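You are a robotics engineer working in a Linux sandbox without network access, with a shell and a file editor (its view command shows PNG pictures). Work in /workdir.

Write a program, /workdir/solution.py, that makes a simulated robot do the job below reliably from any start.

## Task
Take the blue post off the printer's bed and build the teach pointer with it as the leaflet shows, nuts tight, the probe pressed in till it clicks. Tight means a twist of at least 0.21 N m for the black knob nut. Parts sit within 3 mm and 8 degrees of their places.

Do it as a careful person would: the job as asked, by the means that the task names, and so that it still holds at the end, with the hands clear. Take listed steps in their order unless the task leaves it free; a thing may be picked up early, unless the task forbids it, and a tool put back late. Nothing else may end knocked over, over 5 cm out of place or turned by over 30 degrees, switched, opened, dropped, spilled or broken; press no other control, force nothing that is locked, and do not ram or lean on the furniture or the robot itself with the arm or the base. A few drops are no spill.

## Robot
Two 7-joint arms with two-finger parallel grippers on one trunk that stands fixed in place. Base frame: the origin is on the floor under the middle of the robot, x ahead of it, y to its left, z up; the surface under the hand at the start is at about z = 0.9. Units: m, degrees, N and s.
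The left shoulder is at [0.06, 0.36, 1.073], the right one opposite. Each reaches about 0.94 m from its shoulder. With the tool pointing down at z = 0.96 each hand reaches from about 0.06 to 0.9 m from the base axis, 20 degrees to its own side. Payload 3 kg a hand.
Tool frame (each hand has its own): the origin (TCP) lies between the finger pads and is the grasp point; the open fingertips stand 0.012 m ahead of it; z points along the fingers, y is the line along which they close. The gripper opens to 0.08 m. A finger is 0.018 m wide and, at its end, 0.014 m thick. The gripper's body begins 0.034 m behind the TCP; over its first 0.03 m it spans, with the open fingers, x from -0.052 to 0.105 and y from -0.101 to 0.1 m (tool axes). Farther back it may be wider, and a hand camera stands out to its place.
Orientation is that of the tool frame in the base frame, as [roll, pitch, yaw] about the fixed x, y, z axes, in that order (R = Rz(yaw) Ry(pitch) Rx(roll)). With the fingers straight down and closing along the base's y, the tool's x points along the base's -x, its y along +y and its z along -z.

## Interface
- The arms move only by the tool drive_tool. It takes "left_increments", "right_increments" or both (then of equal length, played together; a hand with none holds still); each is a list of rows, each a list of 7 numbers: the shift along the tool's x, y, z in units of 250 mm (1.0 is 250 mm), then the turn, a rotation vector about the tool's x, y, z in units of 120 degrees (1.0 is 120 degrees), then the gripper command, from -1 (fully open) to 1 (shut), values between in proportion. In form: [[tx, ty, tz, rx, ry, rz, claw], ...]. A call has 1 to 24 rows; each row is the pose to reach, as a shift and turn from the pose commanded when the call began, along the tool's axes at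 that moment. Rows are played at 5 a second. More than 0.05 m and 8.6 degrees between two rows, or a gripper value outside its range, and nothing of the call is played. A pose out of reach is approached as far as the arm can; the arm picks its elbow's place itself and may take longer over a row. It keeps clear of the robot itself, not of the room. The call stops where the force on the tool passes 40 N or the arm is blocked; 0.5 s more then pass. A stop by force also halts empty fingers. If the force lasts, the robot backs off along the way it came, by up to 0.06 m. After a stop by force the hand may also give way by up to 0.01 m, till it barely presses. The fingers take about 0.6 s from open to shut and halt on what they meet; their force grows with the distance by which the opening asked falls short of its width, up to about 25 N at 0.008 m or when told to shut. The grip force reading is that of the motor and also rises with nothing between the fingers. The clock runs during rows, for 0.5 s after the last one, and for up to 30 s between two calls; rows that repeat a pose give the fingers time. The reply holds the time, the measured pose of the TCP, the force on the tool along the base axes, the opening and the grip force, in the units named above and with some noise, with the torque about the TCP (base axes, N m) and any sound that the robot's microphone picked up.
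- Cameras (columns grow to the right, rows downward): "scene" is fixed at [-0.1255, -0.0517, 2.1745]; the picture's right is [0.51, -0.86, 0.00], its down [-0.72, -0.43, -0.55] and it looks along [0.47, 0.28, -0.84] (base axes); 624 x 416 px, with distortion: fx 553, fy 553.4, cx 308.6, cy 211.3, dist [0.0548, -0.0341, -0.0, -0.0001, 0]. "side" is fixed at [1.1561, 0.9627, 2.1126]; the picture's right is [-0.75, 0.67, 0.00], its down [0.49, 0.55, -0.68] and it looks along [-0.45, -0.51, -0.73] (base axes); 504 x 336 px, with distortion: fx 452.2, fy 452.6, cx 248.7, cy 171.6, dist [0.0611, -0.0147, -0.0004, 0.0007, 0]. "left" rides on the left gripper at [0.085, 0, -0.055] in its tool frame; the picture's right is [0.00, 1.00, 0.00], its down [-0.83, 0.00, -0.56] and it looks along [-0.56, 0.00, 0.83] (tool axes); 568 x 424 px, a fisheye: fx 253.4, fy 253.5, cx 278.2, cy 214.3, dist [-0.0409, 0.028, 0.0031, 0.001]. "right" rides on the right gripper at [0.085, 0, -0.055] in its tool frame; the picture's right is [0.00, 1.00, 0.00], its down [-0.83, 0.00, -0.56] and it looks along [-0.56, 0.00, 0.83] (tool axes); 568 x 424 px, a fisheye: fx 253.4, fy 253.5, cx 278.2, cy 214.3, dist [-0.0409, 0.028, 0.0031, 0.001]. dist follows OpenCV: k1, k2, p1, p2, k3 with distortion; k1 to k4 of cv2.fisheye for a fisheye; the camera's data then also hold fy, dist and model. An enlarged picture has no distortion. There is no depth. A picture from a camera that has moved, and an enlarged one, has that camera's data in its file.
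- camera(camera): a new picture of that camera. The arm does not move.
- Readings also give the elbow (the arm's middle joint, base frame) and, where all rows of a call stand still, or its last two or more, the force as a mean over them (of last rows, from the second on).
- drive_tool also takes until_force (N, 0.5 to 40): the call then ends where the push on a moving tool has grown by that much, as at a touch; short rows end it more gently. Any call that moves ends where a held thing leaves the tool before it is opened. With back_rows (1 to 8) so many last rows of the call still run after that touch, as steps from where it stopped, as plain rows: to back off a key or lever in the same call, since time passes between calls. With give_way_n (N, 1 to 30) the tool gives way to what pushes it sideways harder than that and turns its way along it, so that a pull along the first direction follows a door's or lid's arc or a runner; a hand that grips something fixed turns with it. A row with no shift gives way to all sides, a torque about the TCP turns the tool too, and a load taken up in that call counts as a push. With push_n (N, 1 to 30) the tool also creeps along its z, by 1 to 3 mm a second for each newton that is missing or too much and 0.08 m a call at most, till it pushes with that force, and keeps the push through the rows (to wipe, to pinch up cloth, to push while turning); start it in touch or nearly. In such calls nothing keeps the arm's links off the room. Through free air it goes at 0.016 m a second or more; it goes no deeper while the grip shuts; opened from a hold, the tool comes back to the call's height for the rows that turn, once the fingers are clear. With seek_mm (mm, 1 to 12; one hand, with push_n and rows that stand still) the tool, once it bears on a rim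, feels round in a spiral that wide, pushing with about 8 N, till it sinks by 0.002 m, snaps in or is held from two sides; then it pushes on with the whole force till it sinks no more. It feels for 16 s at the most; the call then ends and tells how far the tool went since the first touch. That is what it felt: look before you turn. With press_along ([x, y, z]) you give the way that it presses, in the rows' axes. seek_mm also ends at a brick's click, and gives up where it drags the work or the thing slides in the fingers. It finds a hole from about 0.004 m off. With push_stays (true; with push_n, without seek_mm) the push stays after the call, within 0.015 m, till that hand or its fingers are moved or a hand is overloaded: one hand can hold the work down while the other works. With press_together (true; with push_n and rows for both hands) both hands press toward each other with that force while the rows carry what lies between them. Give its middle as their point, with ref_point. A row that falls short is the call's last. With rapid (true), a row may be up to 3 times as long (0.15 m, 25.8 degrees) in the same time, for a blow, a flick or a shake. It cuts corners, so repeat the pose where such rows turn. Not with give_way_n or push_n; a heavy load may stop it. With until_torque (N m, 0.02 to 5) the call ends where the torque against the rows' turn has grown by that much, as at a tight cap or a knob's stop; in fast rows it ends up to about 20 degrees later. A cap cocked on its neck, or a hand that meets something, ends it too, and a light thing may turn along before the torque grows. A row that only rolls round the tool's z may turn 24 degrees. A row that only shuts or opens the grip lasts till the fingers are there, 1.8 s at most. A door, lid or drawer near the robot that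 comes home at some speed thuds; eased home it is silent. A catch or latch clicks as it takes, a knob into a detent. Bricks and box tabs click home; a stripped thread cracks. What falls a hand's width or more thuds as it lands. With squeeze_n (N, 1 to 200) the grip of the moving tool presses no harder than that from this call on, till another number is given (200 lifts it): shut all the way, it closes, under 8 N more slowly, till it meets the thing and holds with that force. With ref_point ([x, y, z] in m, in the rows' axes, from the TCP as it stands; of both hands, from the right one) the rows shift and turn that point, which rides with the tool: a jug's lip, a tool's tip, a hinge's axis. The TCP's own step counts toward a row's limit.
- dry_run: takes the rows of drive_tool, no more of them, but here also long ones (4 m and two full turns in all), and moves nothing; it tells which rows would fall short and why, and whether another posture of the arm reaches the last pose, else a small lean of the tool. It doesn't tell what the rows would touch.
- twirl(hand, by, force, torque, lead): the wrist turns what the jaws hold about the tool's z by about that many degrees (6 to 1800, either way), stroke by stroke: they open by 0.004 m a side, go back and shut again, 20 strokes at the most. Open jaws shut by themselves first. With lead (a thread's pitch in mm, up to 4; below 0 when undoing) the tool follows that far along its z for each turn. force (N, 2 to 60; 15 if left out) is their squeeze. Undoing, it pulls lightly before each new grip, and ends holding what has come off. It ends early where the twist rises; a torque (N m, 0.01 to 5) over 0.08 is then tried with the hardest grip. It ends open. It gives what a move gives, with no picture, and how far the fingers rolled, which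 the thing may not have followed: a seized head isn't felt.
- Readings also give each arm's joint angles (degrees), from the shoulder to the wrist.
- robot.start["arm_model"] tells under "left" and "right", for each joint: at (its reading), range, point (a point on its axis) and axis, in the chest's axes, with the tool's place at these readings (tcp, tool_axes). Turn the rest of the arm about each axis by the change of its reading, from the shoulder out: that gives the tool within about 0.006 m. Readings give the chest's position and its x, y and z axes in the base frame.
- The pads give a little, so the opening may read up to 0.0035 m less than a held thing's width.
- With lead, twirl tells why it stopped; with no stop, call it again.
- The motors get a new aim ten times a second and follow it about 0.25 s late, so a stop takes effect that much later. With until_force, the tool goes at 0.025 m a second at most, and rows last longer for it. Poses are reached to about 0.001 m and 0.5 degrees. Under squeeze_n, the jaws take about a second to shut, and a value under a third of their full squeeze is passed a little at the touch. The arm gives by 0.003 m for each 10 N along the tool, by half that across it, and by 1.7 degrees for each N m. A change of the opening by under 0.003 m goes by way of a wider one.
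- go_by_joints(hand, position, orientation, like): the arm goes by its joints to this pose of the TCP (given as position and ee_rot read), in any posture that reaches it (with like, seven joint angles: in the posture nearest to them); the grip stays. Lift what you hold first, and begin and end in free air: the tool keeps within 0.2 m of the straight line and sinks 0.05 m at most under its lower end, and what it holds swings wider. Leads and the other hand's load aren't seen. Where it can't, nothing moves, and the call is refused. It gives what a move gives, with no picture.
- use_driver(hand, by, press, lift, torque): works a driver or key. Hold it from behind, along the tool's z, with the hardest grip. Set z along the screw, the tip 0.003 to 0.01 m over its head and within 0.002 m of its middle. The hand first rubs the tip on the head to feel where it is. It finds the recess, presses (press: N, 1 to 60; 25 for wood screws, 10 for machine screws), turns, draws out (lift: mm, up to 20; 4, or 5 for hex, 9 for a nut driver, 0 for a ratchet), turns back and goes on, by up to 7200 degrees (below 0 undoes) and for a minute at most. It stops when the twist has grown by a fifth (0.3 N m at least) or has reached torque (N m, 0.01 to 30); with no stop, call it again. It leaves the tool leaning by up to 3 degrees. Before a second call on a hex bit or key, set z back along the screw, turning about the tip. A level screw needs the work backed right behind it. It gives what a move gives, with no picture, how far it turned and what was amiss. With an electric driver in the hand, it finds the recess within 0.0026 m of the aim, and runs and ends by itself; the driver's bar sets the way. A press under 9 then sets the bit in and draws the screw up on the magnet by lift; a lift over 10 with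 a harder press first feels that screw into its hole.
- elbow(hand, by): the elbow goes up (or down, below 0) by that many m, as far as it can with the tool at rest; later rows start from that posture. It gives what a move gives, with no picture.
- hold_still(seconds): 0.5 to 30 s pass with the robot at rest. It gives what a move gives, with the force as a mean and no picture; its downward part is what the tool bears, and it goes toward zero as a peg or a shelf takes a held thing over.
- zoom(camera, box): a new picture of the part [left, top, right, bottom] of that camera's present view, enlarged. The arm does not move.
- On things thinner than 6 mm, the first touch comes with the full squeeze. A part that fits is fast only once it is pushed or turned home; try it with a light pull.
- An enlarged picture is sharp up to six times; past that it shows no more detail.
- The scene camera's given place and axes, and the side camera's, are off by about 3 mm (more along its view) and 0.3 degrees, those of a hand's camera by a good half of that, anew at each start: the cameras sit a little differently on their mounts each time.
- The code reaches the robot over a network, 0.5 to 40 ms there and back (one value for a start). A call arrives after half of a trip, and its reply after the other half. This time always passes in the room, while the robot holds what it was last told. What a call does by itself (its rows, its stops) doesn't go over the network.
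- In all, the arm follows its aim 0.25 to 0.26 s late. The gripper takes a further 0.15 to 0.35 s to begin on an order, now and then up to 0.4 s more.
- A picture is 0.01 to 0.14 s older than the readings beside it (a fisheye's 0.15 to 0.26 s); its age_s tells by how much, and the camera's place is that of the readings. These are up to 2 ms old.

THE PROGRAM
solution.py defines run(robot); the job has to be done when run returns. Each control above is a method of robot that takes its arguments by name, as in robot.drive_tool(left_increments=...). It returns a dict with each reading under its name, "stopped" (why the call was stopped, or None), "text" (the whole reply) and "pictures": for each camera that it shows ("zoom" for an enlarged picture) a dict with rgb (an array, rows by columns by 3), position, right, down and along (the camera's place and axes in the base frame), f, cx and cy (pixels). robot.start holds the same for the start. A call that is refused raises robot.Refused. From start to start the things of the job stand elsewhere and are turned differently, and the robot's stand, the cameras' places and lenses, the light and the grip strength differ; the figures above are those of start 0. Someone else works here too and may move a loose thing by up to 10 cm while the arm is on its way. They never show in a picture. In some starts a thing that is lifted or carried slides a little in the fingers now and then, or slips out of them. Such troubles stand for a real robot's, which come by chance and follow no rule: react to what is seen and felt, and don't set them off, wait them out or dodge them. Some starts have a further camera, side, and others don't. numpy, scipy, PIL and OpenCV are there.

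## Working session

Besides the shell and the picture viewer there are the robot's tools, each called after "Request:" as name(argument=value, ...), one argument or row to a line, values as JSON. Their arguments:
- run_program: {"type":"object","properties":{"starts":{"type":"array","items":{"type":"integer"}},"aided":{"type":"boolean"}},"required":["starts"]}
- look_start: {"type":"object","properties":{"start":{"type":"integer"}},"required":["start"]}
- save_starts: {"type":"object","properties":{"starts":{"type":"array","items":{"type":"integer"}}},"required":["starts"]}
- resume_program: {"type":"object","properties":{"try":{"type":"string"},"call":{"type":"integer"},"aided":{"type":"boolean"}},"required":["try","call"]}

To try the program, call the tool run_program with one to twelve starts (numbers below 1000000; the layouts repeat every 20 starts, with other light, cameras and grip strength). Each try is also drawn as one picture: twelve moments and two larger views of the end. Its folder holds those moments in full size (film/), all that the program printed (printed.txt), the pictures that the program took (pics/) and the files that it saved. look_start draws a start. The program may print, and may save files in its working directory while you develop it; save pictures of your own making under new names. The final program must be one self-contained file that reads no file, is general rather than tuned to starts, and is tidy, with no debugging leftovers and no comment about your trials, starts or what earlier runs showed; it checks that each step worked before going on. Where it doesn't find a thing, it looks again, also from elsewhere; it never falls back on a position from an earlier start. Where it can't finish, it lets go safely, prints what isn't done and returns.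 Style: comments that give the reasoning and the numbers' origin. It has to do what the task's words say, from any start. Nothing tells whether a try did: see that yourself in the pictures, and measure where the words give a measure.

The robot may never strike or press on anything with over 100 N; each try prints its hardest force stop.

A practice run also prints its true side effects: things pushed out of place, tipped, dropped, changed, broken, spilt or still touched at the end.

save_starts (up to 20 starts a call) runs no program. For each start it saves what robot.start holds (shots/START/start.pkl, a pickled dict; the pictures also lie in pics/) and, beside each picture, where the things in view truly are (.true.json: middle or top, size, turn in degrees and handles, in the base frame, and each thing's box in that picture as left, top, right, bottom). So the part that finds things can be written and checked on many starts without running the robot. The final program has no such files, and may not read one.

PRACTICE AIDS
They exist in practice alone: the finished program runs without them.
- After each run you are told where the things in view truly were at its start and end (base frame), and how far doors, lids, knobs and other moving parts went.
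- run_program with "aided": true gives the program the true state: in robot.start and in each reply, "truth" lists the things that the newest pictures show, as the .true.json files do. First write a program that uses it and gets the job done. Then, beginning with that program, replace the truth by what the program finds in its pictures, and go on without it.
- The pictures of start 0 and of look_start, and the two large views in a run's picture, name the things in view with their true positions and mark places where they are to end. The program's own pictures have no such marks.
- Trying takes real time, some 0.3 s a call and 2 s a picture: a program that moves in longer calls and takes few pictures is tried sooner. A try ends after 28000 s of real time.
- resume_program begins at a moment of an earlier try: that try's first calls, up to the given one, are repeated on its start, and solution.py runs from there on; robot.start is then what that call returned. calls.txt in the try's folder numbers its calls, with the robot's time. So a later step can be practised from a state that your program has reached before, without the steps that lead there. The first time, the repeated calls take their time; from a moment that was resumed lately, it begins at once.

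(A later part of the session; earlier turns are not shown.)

```bash
cd /workdir; cat src/50_room.py src/60_plan.py
```

```text
# ---------------------------------------------------------------- the parts, and ways to hold them

# tool: the tool's pose in the part's frame. The same grip can be had every so many degrees round the part.
Grip = namedtuple('Grip', 'cost tool width every', defaults=[15])

PAD = np.array([(-9, -40, -6), (9, 40, 12)]) * MM   # what lies between the pads
FINGER_PLAY = 7 * MM                # the fingers come and go this much wider than the part
APPROACH = 45 * MM                  # from this far back the camera sees the part past the fingers
FAR = 25 * MM                       # more room than this is no better
LEANS = (0, 10, -10, 20, -20, 33, -33, 45, -45, 57, -57, 68, -68, 79, -79, 90, -90, 123, -123, 135, -135, 147, -147, 180)


def box_gap(points, boxes):
    """From the boxes to the nearest of the points (3 x n), counted along their axes, up to FAR."""
    low, high = boxes.astype(points.dtype).transpose(1, 0, 2)[..., None]
    points = points.compress(((points > low.min(0) - FAR) & (points < high.max(0) + FAR)).all(0), axis=1)
    return float(np.maximum(low - points, points - high).max(1).min(initial=FAR))


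def grips_across(solid, width, band, heights, yaw=0):
    """Grips across a round band (width, and from and to which height, in mm) of a solid, at any lean.

    The pads touch the band along a line. The longer it is, the better the part is kept from tipping.
    """
    touched = np.outer(np.arange(*band, 0.5) + 0.25, UP) * MM
    hand = np.concatenate([finger_boxes(width * MM + FINGER_PLAY), BULK])
    offsets = [(0, back) for back in (2.5, 5, 7.5, 10.5, 13)] + [(aside, back) for aside in (5, -5) for back in (4, 8)]
    grips = []
    for (rank, height), (aside, back), lean in itertools.product(enumerate(heights), offsets, LEANS):
        tool = tool_pose(height * MM * UP, yaw, lean) * Pose(np.array([aside, 0, -back]) * MM)
        on_pad = tool.inv()(touched)
        length = 0.5 * ((on_pad > PAD[0]) & (on_pad < PAD[1])).all(1).sum()
        if length >= 6 and box_gap(tool.inv()(solid.skin).T, hand) > 3 * MM:
            grips.append(Grip(6 / length + 0.04 * back + 0.1 * abs(aside) + 0.15 * rank, tool, width * MM))
    return grips


class Part:
    """A part of the kit.

    seats: where it belongs in the stand's frame (mm). base: the part that guides it there (None: the stand).
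    entry: how far it slides on that (mm). period: the turn after which it looks the same (15 stands for round).
    rests: the tilts at which it can lie still. colour: its hue in degrees, or for a grey one its range of brightness.
    """

    def __init__(self, name, solid, colour, grips, seats, base, entry, period=15, rests=(0, 90, 180)):
        self.name, self.solid, self.colour, self.base = name, solid, colour, base
        self.grips = sorted(grips, key=lambda grip: grip.cost)
        self.seats, self.entry, self.period, self.rests = np.array(seats) * MM, entry * MM, period, rests
        self.pose, self.doubtful = None, True                               # doubtful: to be looked at before anything else
        self.spins = [0] if solid is YOKE else range(0, period, 15)         # all others can be gripped all round

    def alike(self, pose, spins=(0,)):
        """The pose spun by each of the spins, and all poses in which the part looks the same as in those."""
        return [pose.spun(spin + again) for spin in spins for again in range(0, 360, self.period)]

    def coloured(self, hsv):
        """Which pixels could be the part's. The margins allow for a camera's colour cast."""
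        hue, saturation, value = np.moveaxis(hsv, -1, 0)
        if isinstance(self.colour, tuple):
            return (saturation < 0.3) & (value >= self.colour[0]) & (value <= self.colour[1])
        return (np.abs(wrap(hue - self.colour)) < 11) & (saturation > 0.35)

    def resting(self, at, yaw, tilt):
        """Its pose on the floor, with its middle over the point at."""
        R = turn('z', yaw) @ turn('y', tilt)
        return Pose(at - np.r_[(R @ self.solid.middle)[:2], (self.solid.skin @ R[2]).min()], R)


def kit():
    """The parts in the leaflet's order."""
    # Where the tray's rim leaves no room beside the adapter, the fingertips take two of its pins instead.
    by_two_pins = [Grip(1.5 + 0.03 * abs(lean), tool_pose(np.r_[PINS[1:].mean(0), 12.8 + 0.17 * abs(lean)] * MM, PIN_BEARING + flip, lean)
                        .backed(12 * MM), 48.5 * MM, 120) for flip in (0, 180) for lean in (0, 10, -10)]
    adapter = Part('pin adapter', ADAPTER, 22, grips_across(ADAPTER, 60, (0, 11.5), (6, 9)) + by_two_pins,
                   [(0, 0, 26)], None, 6, period=360)
    post = Part('blue post', POST, 197, grips_across(POST, 32, (52, 134), (115, 96, 68)),
                [(0, 0, 38)], adapter, 9.5, period=120, rests=(0, 98))
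    # The yoke goes down over the whole post, so for that it is held by one end, the hand leaning away.
    by_the_end = [Grip(1.5 + 0.03 * lean, tool_pose(np.array([0, 66, 5]) * MM, -90, lean).backed(2 * MM), 27 * MM) for lean in (8, 12, 17)]
    yoke = Part('yoke', YOKE, 48, grips_across(YOKE, 59, (0, 10), (5,), 90) + by_the_end,
                [(0, 0, 68)], None, 108, period=180, rests=(0,))
    nut_grips = grips_across(NUT, 28, (8.3, 18.6), (13.5, 16.5))
    nuts = [Part('knob nut', NUT, (0, 0.47), nut_grips, [(0, -STUD_Y, 78), (0, STUD_Y, 78)], None, 6.8,
                 rests=(0, 50, 90, 180)) for _ in range(2)]
    collar = Part('collar', COLLAR, (0.25, 1), grips_across(COLLAR, 46.5, (12, 51), (32, 42, 48)),
                  [(0, 0, 78)], post, 98, rests=(0, 96, 180))
    cap = Part('cap', CAP, 132, grips_across(CAP, 41.5, (1, 22.5), (12, 17)), [(0, 0, 152)], post, 24)
    probe = Part('probe', PROBE, (0.1, 0.7), grips_across(PROBE, 13, (10.5, 35.6), (24, 30, 16)),
                 [(0, 0, 181)], cap, 10.3, rests=(0, 90))
    guard = Part('guard', GUARD, 4, grips_across(GUARD, 20, (0, 44.7), (24, 36, 12)), [(0, 0, 191)], probe, 42.5)
    return [adapter, post, yoke, *nuts, collar, cap, probe, guard]


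# ---------------------------------------------------------------- the bench, and room to move over it

class Bench:
    """What is known of where things are. A part that is held, or lost, has no pose."""

    def __init__(self, arms):
        self.tray = self.stand = self.leaflet = self.bed = None
        self.parts = kit()
        # The arms' own columns, which get wider at the shoulder, stand close to the table's edge.
        self.columns = np.vstack([arm.chain.points[0] + at_height(ring(0.09 if z < -0.07 else 0.13, 60), z)
                                  for arm in arms for z in spaced(-0.18, 0.08, 12 * MM)])

    def things(self, *without):
        """The tray and what is on and round it, as (solid, pose)."""
        return [(TRAY, self.tray), (TRAY_FITTINGS, self.tray), (STAND, self.stand),
                *[(part.solid, part.pose) for part in self.parts if part.pose and part not in without]]

    def skin(self, *without):
        return np.vstack([self.columns, self.leaflet(LEAFLET_SKIN), self.bed(PRINTER_SKIN),
                          *[pose(solid.skin) for solid, pose in self.things(*without)]])

    def seats(self, part):
        """Where the part belongs. The two nuts are alike, so each may take the stud that the other has left free."""
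        others = [other.pose.p for other in self.parts if other.solid is part.solid and other is not part and other.pose]
        seats = [self.stand * Pose(seat) for seat in part.seats]
        return [seat for seat in seats if all(np.linalg.norm(seat.p - other) > 15 * MM for other in others)]

    def seat_of(self, part):
        """The seat that the part is on, if any. The task allows 3 mm and 8 degrees; a nut counts once it is on its thread."""
        for seat in self.seats(part) if part.pose else ():
            off = seat.inv() * part.pose
            higher = off.p[2] - np.clip(off.p[2], 0, part.entry * (part.solid is NUT))
            turned = abs(wrap(off.yaw, part.period)) if part.period > 15 else 0
            if np.linalg.norm([*off.p[:2], higher]) < 2.6 * MM and max(off.tilt, turned) < 6:
                return seat
        return None

    def in_the_open(self, points, eye):
        """Which points are not in or behind the printer, or the leaflet with its pictures of the parts."""
        blocks = [(self.bed, block) for block in PRINTER_BLOCKS] + [(self.leaflet, bounds(LEAFLET_SKIN))]
        return ~np.any([np.less(*crossing(block, pose.inv()(points), pose.inv()(eye))) for pose, block in blocks], 0)

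    def on_tray(self, points):
        return (np.abs(self.tray.inv()(points)[..., :2]) < np.array(TRAY_INSIDE) * MM).all(-1)

    def floor(self, points):
        """The height of the tray's floor or the table under the points."""
        return TABLE + TRAY_FLOOR * MM * self.on_tray(points)

    def clutter(self, points):
        """The height up to which there may be things unknown: flat tools round the tray, cups farther to the side."""
        aside = np.abs(self.tray.inv()(points)[..., 1]) > 0.47
        return TABLE + np.where(self.on_tray(points), TRAY_FLOOR + 3, np.where(aside, 120, 24)) * MM


Way = namedtuple('Way', 'cost arm stops posture')   # stops: (tool pose, opening), joined by straight lines

# The least gaps, to things and to the floor: at a grip, for a look, and in a swing (over any small part).
ROOM_TO_GRIP = np.array([1.5, 0.8]) * MM
ROOM_TO_LOOK = np.array([20, 50]) * MM
ROOM_TO_SWING = np.array([15, 58]) * MM
EXIT_STEP = 12 * MM


def corners_of(path):
    """The path's ends, and the points at which it turns."""
    return path[:1] + [b for a, b, c in zip(path, path[1:], path[2:]) if not np.allclose(b - a, c - b)] + path[1:][-1:]


class Space:
    """What one arm has to keep off, as a cloud of points."""

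    CORNERS = lattice([0, 1], [0, 1], [0, 1]), np.arange(3)

    def __init__(self, bench, arm, *without):
        self.bench, self.arm = bench, arm
        points = bench.skin(*without)
        self.tree = cKDTree(points, balanced_tree=False)
        self.points = np.ascontiguousarray(points[points[:, 2].argsort()].T, np.float32)

    def gaps(self, tool, opening, load=None):
        """From the hand, and the points of its load, to the nearest thing and down to the floor."""
        R, p, gaps = tool.R.astype(np.float32), tool.p.astype(np.float32)[:, None], []
        if load is not None:
            load = tool(load)
            gaps.append([self.tree.query(load, distance_upper_bound=FAR)[0].min(), (load[:, 2] - self.bench.floor(load)).min()])
        for boxes, floor, doubt in ((finger_boxes(opening), self.bench.floor, 0), (BULK, self.bench.clutter, 3 * MM)):
            corners = tool(boxes[:, self.CORNERS[0], self.CORNERS[1]].reshape(-1, 3))
            first, last = self.points[2].searchsorted(np.float32(bounds(corners[:, 2]) + [-FAR, FAR]))
            gaps.append([box_gap(R.T @ (self.points[:, first:last] - p), boxes) - doubt, (corners[:, 2] - floor(corners)).min()])
        return np.min(gaps, 0)

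    def strain(self, postures, reached):
        """The cost of postures; endless for those that miss their pose or put the forearm into something."""
        middles = self.arm.chain.link_middles(postures)
        to_things = self.tree.query(middles, distance_upper_bound=0.12)[0]
        gaps = np.minimum(to_things, middles[..., 2] - self.bench.clutter(middles)).min(1) - LINK_RADIUS
        return np.where(reached & (gaps > 5 * MM), self.arm.chain.strain(postures) + 10 * MM / np.maximum(gaps, MM), np.inf)

    def crowding(self, stops, least):
        """A cost for how narrow the way through the stops is; endless where it has less room than least."""
        between = [(pose, opening) for (a, _), (b, opening) in zip(stops, stops[1:]) for pose in line(a, b, 15 * MM, 8)[:-1]]
        narrowest = np.full(2, FAR)
        for pose, opening in stops + between:
            gaps = self.gaps(pose, opening)
            if (gaps < least).any():
                return np.inf
            narrowest = np.minimum(narrowest, gaps)
        return float((1 / narrowest - 1 / FAR) @ [4 * MM, 0.6 * MM])

    def easiest(self, options, least=ROOM_TO_GRIP, bound=np.inf):
        """Of the options (cost, stops), the Way that costs least with strain and crowding. None if none is under bound."""
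        arm, best = self.arm, None
        options = [(cost + arm.bad_luck(stops[0][0]), stops) for cost, stops in options if cost < bound]
        # The cheap tests come first: the room at the second stop, which is the narrowest, then the posture at the first.
        options = [(cost, self.crowding(stops[:2][-1:], least), stops) for cost, stops in options]
        options = [option for option in options if option[0] + option[1] < bound]
        if not options:
            return None
        postures, reached = arm.chain.postures([stops[0][0] for _, _, stops in options])
        strains = (self.strain(postures, reached) + 0.05 * np.abs(postures - arm.joints).max(1)).reshape(len(options), -1)
        postures = postures.reshape(len(options), -1, 7)[range(len(options)), strains.argmin(1)]
        ranked = sorted(zip(options, strains.min(1), postures), key=lambda item: item[0][0] + item[0][1] + item[1])
        for (cost, crowding, stops), strain, posture in ranked:
            if cost + crowding + strain >= bound:
                break
            cost += self.crowding(stops, least)
            if cost + strain < bound:
                cost += max(strain, self.strain(*arm.chain.solve(posture, [tool for tool, _ in stops])).max())
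                if cost < bound:
                    bound, best = cost, Way(cost, arm, stops, posture)
        return best

    def way_out(self, tool, posture, load):
        """To where the arm can be drawn in, by steps along the base's axes, mostly up: (poses, posture at the end)."""
        steps, prices = np.array([(0, 0, 1), (-1, 0, 0), (0, 1, 0), (0, -1, 0), (1, 0, 0)]), (-0.5, 0.3, 1, 1, 1.3)
        # Where the way begins in a narrow place, it only must not get narrower.
        least = np.minimum(self.gaps(tool, self.arm.opening, load) - MM, 5 * MM)
        queue, seen = [(0, (0, 0, 0), [], posture)], {(0, 0, 0)}
        while queue and len(seen) < 2000:
            cost, cell, before, posture = heapq.heappop(queue)
            path = [*before, np.array(cell) * EXIT_STEP]
            if self.can_swing(posture, self.arm.chain.drawn_in(posture, 1), load):
                return [tool.shifted(shift) for shift in corners_of(path)], posture
            tools = [tool.shifted(path[-1] + step * EXIT_STEP) for step in steps]
            postures, reached = self.arm.chain.solve(posture, tools, 3)
            for cell, price, pose, posture, strain in zip(map(tuple, cell + steps), prices, tools, postures, self.strain(postures, reached)):
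                if cell not in seen and cell[2] * EXIT_STEP < 0.3:
                    seen.add(cell)
                    gaps = self.gaps(pose, self.arm.opening, load)
                    if (gaps >= least).all() and np.isfinite(strain):
                        heapq.heappush(queue, (cost + price + 6 * MM / max(gaps[0], MM), cell, path, posture))
        raise Trouble(f'the {self.arm.side} hand is hemmed in at {np.round(tool.p, 3)}')

    def exits(self, tool, posture, load):
        """Ways out that go on up, or back toward the robot, by different lengths; the shortest first."""
        poses, posture = self.way_out(tool, posture, load)
        exits = [(0, poses, posture)]
        for direction in unit([(0, 0, 1), (-1, 0, 1), (-1, 0, 0)]):
            tools = [poses[-1].shifted(length * direction) for length in np.arange(1, 17) * 15 * MM]
            postures, reached = self.arm.chain.solve(posture, tools)
            for k, strain in enumerate(self.strain(postures, reached)):
                if np.isinf(strain) or (self.gaps(tools[k], self.arm.opening, load) < ROOM_TO_SWING / [2, 1]).any():
                    break
                exits += [(k, [*poses, tools[k]], postures[k])] * (k % 4 == 3)
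        return [way[1:] for way in sorted(exits, key=lambda way: way[0])]

    def can_swing(self, first, last, load):
        """Whether the way by the joints between two postures is clear."""
        postures = np.linspace(first, last, int(np.abs(last - first).max() / np.radians(2)) + 2)
        _, _, p, R = self.arm.chain.forward(postures)
        likeliest_first = sorted(range(len(p)), key=lambda i: (i > 3, -(i & -i)))
        return (all((self.gaps(Pose(p[i], R[i]), self.arm.opening, load) >= ROOM_TO_SWING).all() for i in likeliest_first)
                and np.isfinite(self.strain(postures, True)).all())

    def route(self, way):
        """To the way's first stop: the poses out of here, the postures to swing through, and the poses that lead in there.

        Where no direct swing is clear, the arm is drawn in for it, more and more.
        """
        arm = self.arm
        load = arm.held(arm.load.solid.sparse_skin) if arm.load else None
        sides = self.exits(arm.aim, arm.joints, load), self.exits(way.stops[0][0], way.posture, load)
        for share in (0, 0.35, 0.7, 1):
            ends = [((poses, posture, arm.chain.drawn_in(posture, share)) for poses, posture in exits)
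                    for exits in sides]
            ends = [itertools.islice((end for end in side if self.can_swing(*end[1:], load)), 8) for side in ends]
            for (out, _, first), (back_in, posture, last) in itertools.product(*ends):
                if self.can_swing(first, last, load):
                    return out, [first, last, posture], back_in[::-1]
        raise Trouble(f'the {arm.side} arm has no clear way to {np.round(way.stops[0][0].p, 3)}')


# ---------------------------------------------------------------- choosing grips and places

Goal = namedtuple('Goal', 'is_seat places')         # places: (cost, the part's pose, how far above it to begin)

HOVER = 9 * MM                      # a held part waits this far over what it is to go on to
MOST_LEAN = 95                      # degrees from straight down
STROKES = (100, 70, 45)             # degrees that a nut is turned by at a time, as the post leaves room


def lean_cost(tool):
    """Fingers pointing down and closing level are best."""
    lean, roll = np.degrees(np.arccos(np.clip(tool.R[2, [2, 1]], -1, 1))) - [180, 90]
    return (lean / 50) ** 2 + (roll / 20) ** 2 if abs(lean) < MOST_LEAN and abs(roll) < 40 else np.inf


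def turned_about(centre, degrees, pose):
    """The pose turned about the vertical through centre."""
    return upright(centre, degrees) * pose.shifted(-centre)


def leaving(tool, width):
    """The stops at which the fingers let go and draw back."""
    return [(tool, width + FINGER_PLAY), (tool.backed(APPROACH), width + FINGER_PLAY)]


def best_over(grips, ends, search, enough=40):
    """The cheapest Way that search(grip, bound) finds.

    Grips are tried from the least leaning on, as judged at ends (lists of the part's poses), and only a few
    more once one works.
    """
    leans = [sum(min(lean_cost(pose * grip.tool) for pose in poses) for poses in ends) for grip in grips]
    best, bound = None, np.inf
    for lean, grip in sorted(zip(leans, grips), key=lambda item: item[0] + item[1].cost):
        if lean + grip.cost >= bound or not enough:
            break
        way = search(grip, bound - grip.cost)
        if way:
            best, bound = way, grip.cost + way.cost - 0.1
        enough -= best is not None
    return best


class Planner:
    def __init__(self, bench, arms):
        self.bench, self.arms = bench, arms

    def seat_goal(self, part):
        # The post's top would meet the hand's body before the collar is down, so that may slide the last bit alone.
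        shorts = np.array([0, 13, 19, 25] if part.solid is COLLAR else [0]) * MM
        return Goal(True, [(30 * short, seat.raised(short), part.entry + HOVER - short)
                           for seat in self.bench.seats(part) for short in shorts])

    def ground_plan(self, part):
        """All that takes up room on the tray, seen from above."""
        return cKDTree(np.vstack([pose(solid.skin)[:, :2] for solid, pose in self.bench.things(part) if solid is not TRAY]))

    def rest_goal(self, part, tilt):
        """The freest spots on the tray, for the part to rest at that tilt; away from here and from parts needed sooner."""
        bench = self.bench
        radius = np.hypot(*part.resting(np.zeros(3), 0, tilt)(part.solid.skin).T[:2]).max()
        inside = np.array(TRAY_INSIDE) * MM
        flat = lattice(*[spaced(-half, half, 10 * MM) for half in inside])
        spots = bench.tray(at_height(flat, TRAY_FLOOR * MM))
        to_things = self.ground_plan(part).query(spots[:, :2])[0] - radius
        to_rim = (inside - np.abs(flat)).min(1) - radius
        sooner = [other.pose.p for other in bench.parts[:bench.parts.index(part) + 1] if other.pose] + [bench.stand.p]
        costs = (np.where((to_things > 8 * MM) & (to_rim > 4 * MM), 0, np.inf)
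                 + 2 * np.maximum(1 - to_things / 0.05, 0) ** 2 + np.maximum(1 - to_rim / 0.025, 0) ** 2
                 + 3 * np.maximum(1 - cKDTree(sooner).query(spots)[0] / 0.17, 0))
        places = []
        while np.isfinite(costs.min()) and len(places) < (48 if tilt % 180 else 7):
            cost, spot = costs.min(), spots[costs.argmin()]
            places += [(cost, part.resting(spot, yaw, tilt), 25 * MM) for yaw in range(0, 360 if tilt % 180 else 1, 30)]
            costs[np.linalg.norm(spots - spot, axis=1) < 35 * MM] = np.inf
        return Goal(False, places)

    def perch_goal(self, yoke):
        """Places where the yoke leans on the tray's rim, with an end sticking out for the fingers to get round."""
        ground, places = self.ground_plan(yoke), []
        fingers = lattice([-47, -40, 40, 47], [-9, 0, 9], [0]) * MM
        footprint = np.vstack([yoke.solid.sparse_skin, fingers])
        spaces = [Space(self.bench, arm, yoke) for arm in self.arms]
        for (yaw, (along, out)), over in itertools.product(zip((0, 90, 180, 270), [TRAY_INSIDE, TRAY_INSIDE[::-1]] * 2), (46, 33)):
            slope = np.degrees(np.arcsin((TRAY_RIM - TRAY_FLOOR) / (over + yoke.solid.box[1, 1] / MM)))
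            on_rim = Pose(R=turn('x', slope)) * Pose((0, -over * MM, 0))
            for x in spaced(51 - along, along - 51, 12):
                pose = self.bench.tray * upright((0, 0, 0), yaw) * Pose(np.array([x, out, TRAY_RIM]) * MM) * on_rim
                room = ground.query(pose(footprint)[:, :2])[0].min()
                # The grip by the end, which this is all for, has to be possible there.
                ways = [self.pick_way(space, yoke, [pose], yoke.grips[-2]) for space in spaces if room > 3 * MM]
                places += [(8 * MM / room + min(way.cost for way in ways if way), pose, 25 * MM)] if any(ways) else []
        return Goal(False, sorted(places, key=lambda place: place[0])[:16])

    def rest_goals(self, part, tilt):
        """Where to put a part that can't go to its seat as it is: each a step nearer that than the next."""
        if part.solid is YOKE:
            yield self.perch_goal(part)
        if part.solid is not YOKE or tilt > 30:
            yield self.rest_goal(part, 0)
        if tilt > 30 and len(part.rests) > 1:
            yield self.rest_goal(part, min(part.rests, key=lambda rest: abs(rest - 95)))
        if tilt > 130:
            yield self.rest_goal(part, 180)

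    def goals(self, part):
        return itertools.chain([self.seat_goal(part)], self.rest_goals(part, part.pose.tilt))

    def in_the_way(self, part):
        """The loose parts, nearest first, without which there would be a grip for this one."""
        loose = [other for other in self.bench.parts if other is not part and other.pose and not self.bench.seat_of(other)]
        for other in sorted(loose, key=lambda other: np.linalg.norm(other.pose.p - part.pose.p)):
            pose, other.pose = other.pose, None
            possible = any(self.choose_pick(part, goal) for goal in self.goals(part))
            other.pose = pose
            if possible:
                yield other

    def lift(self, part):
        """How far the part has to go straight up to be free of what it stands in or on."""
        own = part.pose(part.solid.skin)
        middle = part.pose(part.solid.middle)[:2]
        radius = np.linalg.norm(own[:, :2] - middle, axis=1).max()
        rest = np.vstack([pose(solid.skin) for solid, pose in self.bench.things(part)])
        top = rest[np.linalg.norm(rest[:, :2] - middle, axis=1) < radius, 2].max(initial=0)
        return max(top - own[:, 2].min() + HOVER, 14 * MM)

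    def pick_way(self, space, part, poses, grip, lift=14 * MM, bound=np.inf):
        tools = [pose * grip.tool for pose in poses]
        return space.easiest([(lean_cost(tool), leaving(tool, grip.width)[::-1] + [(tool, grip.width), (tool.raised(lift), grip.width)])
                              for tool in tools], bound=bound)

    def place_way(self, space, part, goal, held, width, spins=(0,), bound=np.inf):
        """The easiest way to put the part, held like that, at one of the goal's places."""
        options, grip = [], held.inv()
        for cost, place, rise in goal.places:
            for tool in [pose * grip for pose in part.alike(place, spins)]:
                total, stops = cost + lean_cost(tool), [(tool.raised(rise), width), (tool, width)]
                if total >= bound:
                    continue
                if goal.is_seat and part.solid is NUT:
                    ends = [turned_about(place.p, -stroke, tool) for stroke in STROKES[:2]]
                    options += [(total + rank, stops + [(end, width)] + leaving(end, width)) for rank, end in enumerate(ends)]
                else:
                    options.append((total, stops + leaving(tool, width)))
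        return space.easiest(options, bound=bound)

    def choose_pick(self, part, goal):
        """The way to grip the part from which it can be put at one of the goal's places, both with the least trouble."""
        spaces, lift = [Space(self.bench, arm, part) for arm in self.arms], self.lift(part)
        grips = part.grips[-3:] if goal.is_seat and part.solid is YOKE else part.grips
        ends = [part.alike(pose, part.spins) for pose in [part.pose] + [place for _, place, _ in goal.places[:1]]]

        def search(grip, bound):
            found, spins = None, [spin for spin in part.spins if spin % grip.every == 0]
            # On the seat the part's turn about its axis counts, so pick and place have to agree in it.
            pairs = [([spin], [spin]) for spin in spins] if goal.is_seat else [(spins, part.spins)]
            for (here, there), space in itertools.product(pairs, spaces):
                pick = self.pick_way(space, part, part.alike(part.pose, here), grip, lift, bound)
                place = pick and self.place_way(space, part, goal, grip.tool.inv(), grip.width, there, bound - pick.cost)
                if place:
                    found = pick._replace(cost=pick.cost + place.cost)
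                    bound = found.cost - 0.1
            return found

        return best_over(grips, ends, search) if goal.places else None

    def stroke_way(self, nut, seat):
        """The easiest way to turn a nut that is on its stud, all the way down."""
        spaces, poses = [Space(self.bench, arm, nut) for arm in self.arms], nut.alike(seat)

        def search(grip, bound):
            options = [(lean_cost(tool) + rank, leaving(tool, grip.width)[::-1] + leaving(turned_about(seat.p, -stroke, tool), grip.width))
                       for tool in [pose * grip.tool for pose in poses] for rank, stroke in enumerate(STROKES)]
            return min(filter(None, [space.easiest(options, bound=bound) for space in spaces]), key=lambda way: way.cost, default=None)

        # The twist that the fingers can give hangs on the grip, so that counts threefold.
        return best_over([grip._replace(cost=3 * grip.cost) for grip in nut.grips], [poses], search)
```

```bash
cd /workdir; cat src/70_find.py
```

```text
# ---------------------------------------------------------------- finding things

FLAT = spread(8, 8, 0, 0, 0, 5)                 # for what stands flat on a known floor
ON_FLOOR = spread(5, 5, 1, 3, 3, 20)            # for a part at rest, seen from one side
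ANYHOW = spread(5, 5, 5, 12, 12, 20)            # for a part seen from two sides
IN_HAND = spread(2, 1, 2, 2, 8, 2)              # along the tool's axes: it can slide and turn between the pads
GOOD, FAIR = 0.55, 0.35                         # shares of a thing's edges that match the pictures


def likeness(part, view, point):
    """How much each pixel looks like the part. A grey one has to stand out from the floor as well."""
    return np.float32(part.coloured(view.hsv) * (view.stands_out(point) if isinstance(part.colour, tuple) else 1))


def colour_match(part, pose, views, others):
    """1 where all that the part would cover in the pictures has its colour, and a band round that is unlike it."""
    sums = np.zeros((2, 2))
    for view in views:
        free = ~view.covered(others, 2 * MM)
        inner, near, far = (view.covered([(part.solid, pose)], margin * MM) & free for margin in (0, 2, 7))
        sums += [(part.coloured(view.hsv)[inner].sum(), inner.sum()),
                 (likeness(part, view, pose.p)[far & ~near].sum(), (far & ~near).sum())]
    inside, around = sums[:, 0] / np.maximum(sums[:, 1], 30)
    return min(inside / 0.7, 1) * min(1.25 - around, 1)


def every_way_up(part, middle):
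    """Poses round a middle, some 20 degrees apart."""
    turns = [turn('z', yaw) @ turn('y', tilt) @ turn('z', spin)
             for tilt in range(0, 91 if part.solid is YOKE else 181, 18)
             for yaw in np.linspace(0, 360, int(19 * np.sin(np.radians(tilt))) + 1, endpoint=False)
             for spin in (range(0, 180, 18) if part.solid is YOKE else [0])]
    return [Pose(middle - R @ part.solid.skin.mean(0), R) for R in turns]


class Finder:
    def __init__(self, crew):
        self.crew, self.bench = crew, crew.bench
        self.decoys = []            # (solid, place) of what looked like a part from afar and was none

    def bring_camera(self, points, earlier, distance, elevations=(55, 70, 40, 85, 25), apart=45, arms=None):
        """Go to where little is in the way of the points, apart (degrees) from the earlier views. Gives the arm."""
        middle = bounds(points).mean(0)
        radius = min(np.linalg.norm(points - middle, axis=1).max(), 45 * MM)

        def options(distance, space):
            arm = space.arm
            for (rank, elevation), yaw in itertools.product(enumerate(elevations), range(0, 360, 30)):
                tool = arm.viewpoint(middle, distance, yaw, elevation)
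                sight = unit(tool(arm.mount.p) - middle)
                if all(angle_between(sight, view.eye - middle) >= apart for view in earlier):
                    clear = space.tree.query(middle + np.outer(np.linspace(radius + 15 * MM, distance, 20), sight))[0].min()
                    hidden = hand_hides(tool.inv()(points), arm.mount.p, arm.opening).mean()
                    yield 0.25 * rank + 5 * max(1 - clear / radius, 0) + 8 * hidden, [(tool, arm.opening)]

        for farther in (1, 1.2, 1.45):
            way = self.crew.easiest(functools.partial(options, farther * distance), ROOM_TO_LOOK, arms)
            if way:
                self.crew.travel(way)
                way.arm.settle()
                return way.arm
        raise Trouble(f'no camera gets a view of {np.round(middle, 2)}')

    def look_at(self, points, *where, **how):
        return self.bring_camera(points, *where, **how).zoom(points)

    # ------------------------------------------------------------ the fixtures and the cameras

    def find_bench(self):
        """From over the table's near edge one picture shows the tray, the stand, the leaflet and the printer."""
        bench, (left, right) = self.bench, self.crew.arms
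        for arm in (right, left):
            arm.move(tool_pose((0.36, arm.aim.p[1], TABLE + 0.43)), pace=30 * MM)
        right.move(self.crew.waiting_place(right), pace=40 * MM)
        for x, y in [(0.36, 0.05), (0.4, -0.1), (0.4, 0.2), (0.3, 0.0)]:
            left.move(tool_pose((x, y, TABLE + 0.38)), pace=30 * MM)
            left.settle()
            views = [left.look()]
            self.centre_on_fingers(views[0])

            def near(solid, place, reach, step):
                return best_fit(views, solid, [place.spun(yaw) for yaw in range(-20, 21, 4)], reach, step, FLAT, tries=3)

            shares = np.zeros(4)
            shares[0], bench.tray = near(TRAY, upright((0.45, 0, TABLE)), 0.2, 8 * MM)
            shares[1], bench.stand = near(STAND, bench.tray.raised(TRAY_FLOOR * MM), 0.04, 3 * MM)
            shares[2], bench.leaflet = near(LEAFLET, bench.tray * Pose((0, 0.32, 0)), 0.06, 4 * MM)
            shares[3], bench.bed = near(BED, bench.tray * Pose((0.36, 0, 0)), 0.06, 4 * MM)
            log('bench', shares, bench.tray, bench.stand, bench.leaflet, bench.bed)
            if shares.min() > 0.2 and shares[1] > GOOD:
                self.crew.working = Way(0, left, [(left.aim, left.opening)], left.joints)
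                return
        raise Trouble('the tray, the stand, the leaflet or the printer was not found')

    def centre_on_fingers(self, view):
        """Correct the camera's place on the hand by where it sees its own open fingers."""
        share, pose = best_fit([view], SEAMS, [view.tool], 6 * MM, 1.5 * MM, spread(5, 5, 5), axes=view.tool.R)
        if share > GOOD:
            view.arm.mount = pose.inv() * view.tool * view.arm.mount

    def calibrate(self, arm):
        """Correct the camera's aim, too: seen from two sides, the stand has to come out at the same place."""
        bench, views = self.bench, []
        for _ in range(2):
            views.append(self.look_at(bench.stand(STAND.corners), views, 0.24, (55, 65, 45), apart=55, arms=[arm]))
        fingers = arm.look()
        for _ in range(3):
            self.centre_on_fingers(fingers)
            share, bench.stand = fit(views, STAND, bench.stand, FLAT, 4 * MM, mount_unsure=spread(0, 0, 0, 0.3, 0.3, 0.3))
        log('calibrated', arm.side, share, bench.stand, arm.mount)
        if share < FAIR:
            raise Trouble('the stand does not look as it should')

    def find_post_on_bed(self, post):
        bench, views = self.bench, []
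        for distance in (0.36, 0.3, 0.33, 0.3):
            volume = bench.bed(lattice([-85, 85], [-85, 85], [BED_TOP, BED_TOP + 140]) * MM)
            views.append(self.look_at(volume, views[-1:], distance, (35, 25, 45), apart=20))
            on_bed, bench.bed = best_fit(views, BED, [bench.bed.spun(yaw) for yaw in (-6, -3, 0, 3, 6)], 0.03, 3 * MM, FLAT)
            starts = [bench.bed * Pose(spot * MM) for spot in at_height(lattice([-48, 0, 48], [-48, 0, 48]), BED_TOP)]
            share, pose = self.match(post, views, starts, 27 * MM, spread(5, 5, 0.5))
            log('bed', on_bed, bench.bed, share, pose)
            if share > FAIR and len(views) > 1:
                post.pose, post.doubtful = self.spin(post, views, pose)[1], False
                return
        raise Trouble('the blue post was not found on the bed')

    # ------------------------------------------------------------ matching a part

    def match(self, part, views, starts, reach, unsure, step=3 * MM, tries=2, axes=np.eye(3)):
        """The best fit of the part from the starts: (share, pose), the share cut down where the colour is wrong."""
        others = self.bench.things(part)
        share, pose = best_fit(views, part.solid, starts, reach, step, unsure, others, axes, tries)
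        return share * colour_match(part, pose, views, others), pose

    def spin(self, part, views, pose):
        """Find how a part that is nearly round is turned about its axis."""
        starts = [pose.spun(spin) for spin in range(0, part.period, 6)]
        return self.match(part, views, starts, 1.5 * MM, spread(1, 1, 0.5, 0.5, 0.5, 5), 1.5 * MM, 4, pose.R)

    def settled(self, part, pose):
        """A part that is all but flat on the floor is flat on it."""
        middle = pose(part.solid.middle)
        for tilt, up in ((0, UP), (180, -UP)):
            R = swing(pose.axis, up) @ pose.R
            flat = Pose(np.r_[middle[:2], self.bench.floor(middle)] - np.r_[(R @ part.solid.middle)[:2], (part.solid.skin @ R[2]).min()], R)
            if abs(pose.tilt - tilt) < 4.5 and abs(flat(part.solid.middle)[2] - middle[2]) < 1.8 * MM:
                return flat
        return pose

    # ------------------------------------------------------------ from afar

    def survey(self, earlier=()):
        """Pictures from high up that together cover the tray and the table round it; from other sides than earlier ones."""
        views = []
        for y in (0.23, 0.03, -0.17, -0.37):
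            tiles = [self.bench.tray(lattice(np.linspace(-0.105, 0.105, 5) + x, np.linspace(-0.115, 0.115, 5) + y, [0])) for x in (-0.045, 0.135)]
            arm = self.bring_camera(np.vstack(tiles), earlier[len(views):][:1], 0.3, (73, 62, 85), apart=25)
            views += [arm.zoom(tile, 0) for tile in tiles]
        return views

    def spots(self, part, views):
        """Places on the floor, likeliest first, where the pictures show something like the part that is not yet known."""
        step, bench = 5 * MM, self.bench
        xs, ys = np.arange(-0.16, 0.26, step), np.arange(-0.47, 0.36, step)
        cells = bench.tray(at_height(lattice(xs, ys), 14 * MM))
        sums = np.zeros((len(cells), 2))
        for view in views:
            free = np.float32(~view.covered(bench.things(part), 3 * MM))
            shown = view.shows(cells) & bench.in_the_open(cells, view.eye)
            sums[shown] += sample(np.dstack([free * likeness(part, view, bench.tray.p), free]), view.project(cells[shown]))
        heat = (sums[:, 0] / np.maximum(sums[:, 1], 0.7)).reshape(len(xs), -1)
        heat = cv2.GaussianBlur(heat, (0, 0), 0.4 * part.solid.radius / step).ravel() * self.nearness(part, cells)
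        spots = []
        while len(spots) < 6 and heat.max() > 0.04:
            spots.append(cells[heat.argmax()])
            heat[np.linalg.norm(cells - spots[-1], axis=1) < part.solid.radius + 12 * MM] = 0
        return [np.r_[spot[:2], bench.floor(spot)] for spot in spots]

    def nearness(self, part, points):
        """How likely places are for a part: less so away from the tray, and not at all where a decoy is."""
        outside = np.maximum(np.abs(self.bench.tray.inv()(points)[..., :2]) - np.array(TRAY_INSIDE) * MM, 0)
        likely = np.exp(-(outside ** 2).sum(-1) / 0.2 ** 2)
        for solid, place in self.decoys:
            likely = likely * ((solid is not part.solid) | (np.linalg.norm((points - place)[..., :2], axis=-1) > 20 * MM))
        return likely

    def hints(self, part):
        """Where the part is kept on the tray, and where it would be had it fallen toward its seat."""
        homes = {YOKE: [(*np.mean(YOKE_RESTS, 0), TRAY_RIM)], PROBE: [(*PROBE_CUP, TRAY_FLOOR)]}.get(part.solid, [])
        due = all(self.bench.seat_of(other) for other in self.bench.parts[:self.bench.parts.index(part)])
        return ([self.bench.tray * Pose(np.array(home) * MM) for home in homes]
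                + [seat.raised(up) for seat in self.bench.seats(part) for up in (0, 8 * MM) if due])

    def candidates(self, part, views):
        """What may be the part in the survey's pictures: (score, pose), best first."""
        found = [self.match(part, views, [hint], 6 * MM, ON_FLOOR, 2 * MM) for hint in self.hints(part)]
        spots = self.spots(part, views)
        for tilts, spot in itertools.product([part.rests[:1], part.rests[1:]], spots):
            if max([score for score, _ in found], default=0) > GOOD:
                break
            seeing = [view for view in views if view.shows(spot[None]).all()]
            headings = range(0, 180, 10) if part.solid is YOKE else [0]
            starts = [part.resting(spot, yaw, tilt) for tilt in tilts for yaw in (range(0, 360, 20) if tilt % 180 else headings)]
            if starts and seeing:
                share, pose = self.match(part, seeing, starts, 0.6 * part.solid.radius + 12 * MM, ON_FLOOR, tries=3)
                if 15 < part.period != 180:
                    share, pose = self.spin(part, seeing, pose)
                found.append((share * self.nearness(part, pose(part.solid.middle)) * (1 if pose.tilt < 20 else 0.85), pose))
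        return sorted([item for item in found if item[0] > 0.15], key=lambda item: -item[0])

    def take_stock(self, views, *without):
        """Bring the places of the loose parts up to date; those with a colour of their own first."""
        loose = [part for part in self.bench.parts if part not in without and not self.bench.seat_of(part)]
        for part in sorted(loose, key=lambda part: (isinstance(part.colour, tuple), -part.solid.radius)):
            if not part.pose or self.match(part, views, [part.pose], 0, spread(1, 1, 1))[0] < FAIR:
                part.pose = None
                score, pose = (self.candidates(part, views) or [(0, None)])[0]
                part.pose = pose and self.settled(part, pose)
                part.doubtful = score < GOOD or pose.tilt > 4.5
                log('stock', part.name, score, part.pose)

    # ------------------------------------------------------------ from close by

    def measure(self, part, guess, trusted):
        """Look from two sides at where the part seems to be. Gives whether it is there, and if so keeps its pose."""
        part.pose, views = guess, []
        for _ in range(2):
            views.append(self.look_at(guess(part.solid.corners), views, 0.17 + part.solid.radius))
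        part.pose = None
        step = max(part.solid.radius / 12, 2 * MM)
        share, pose = self.match(part, views, [guess], 4 * step, ANYHOW, step)
        if share < GOOD or not trusted:
            other = self.match(part, views, every_way_up(part, self.middle_of_colour(part, views, guess)), 3 * step, ANYHOW, step, 8)
            share, pose = max((share, pose), other, key=lambda found: found[0])
            if 15 < part.period != 180:
                share, pose = self.spin(part, views, pose)
        log('measured', part.name, share, pose)
        if share > FAIR:
            part.pose, part.doubtful = self.settled(part, pose), False
        return share > FAIR

    def middle_of_colour(self, part, views, guess):
        """The middle of the space near the guess in which all the views show something like the part."""
        middle, radius = guess(part.solid.middle), part.solid.radius
        cells = middle + lattice(*[np.linspace(-1.5, 1.5, 25) * radius] * 3)
        weight = np.exp(-((cells - middle) ** 2).sum(1) / (1.5 * radius) ** 2) * (cells[:, 2] > TABLE)
        for view in views:
            weight *= sample(likeness(part, view, middle)[..., None], view.project(cells))[:, 0] ** 2 + 1e-4
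        return weight @ cells / weight.sum()

    def locate(self, part):
        """Find the part: where it is thought to be, else anywhere on the bench."""
        if part.pose and self.measure(part, part.pose, True):
            return
        views = []
        for _ in range(2):
            views = self.survey(views)
            self.take_stock(views, part)
            for _, pose in self.candidates(part, views)[:3]:
                place = pose(part.solid.middle)
                if self.nearness(part, place) and self.measure(part, pose, False):
                    return
                self.decoys.append((part.solid, place))
        self.decoys.clear()
        raise Trouble(f'the {part.name} was not found')

    def check_from_hover(self, part, arm):
        """Measure the part once more, with the hand just short of it."""
        arm.settle()
        flat = min(part.pose.tilt, 180 - part.pose.tilt) < 0.01
        share, pose = self.match(part, [arm.zoom(part.pose(part.solid.corners))], [part.pose], 8 * MM, FLAT if flat else ON_FLOOR, 2 * MM)
        log('hover', part.name, share, pose, (pose.p - part.pose.p) / MM)
        if share < FAIR:
            part.doubtful = True
            raise Trouble(f'the {part.name} is not where it was')
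        part.pose = pose

    def check_in_hand(self, arm, also=np.zeros((0, 3))):
        """Measure how the load sits in the fingers. Gives the picture, which shows the points also, too."""
        arm.settle()
        part, tool = arm.load, arm.pose
        view = arm.zoom(np.vstack([tool(arm.held(part.solid.corners)), also]), 4 * MM)
        share, pose = self.match(part, [view], [tool * arm.held], 3 * MM, IN_HAND, 1.5 * MM, axes=tool.R)
        if share < GOOD:
            starts = [tool * Pose(R=turn('y', angle)) * arm.held for angle in range(-48, 49, 6)]
            other = self.match(part, [view], starts, 16 * MM, IN_HAND, 2 * MM, 5, tool.R)
            share, pose = max((share, pose), other, key=lambda found: found[0])
        log('in hand', part.name, share, pose, arm.held.step_to(tool.inv() * pose) * [1e3, 1e3, 1e3, 57, 57, 57])
        if share < FAIR:
            raise Trouble(f'the {part.name} is not to be made out in the fingers')
        arm.held = tool.inv() * pose
        return view
```

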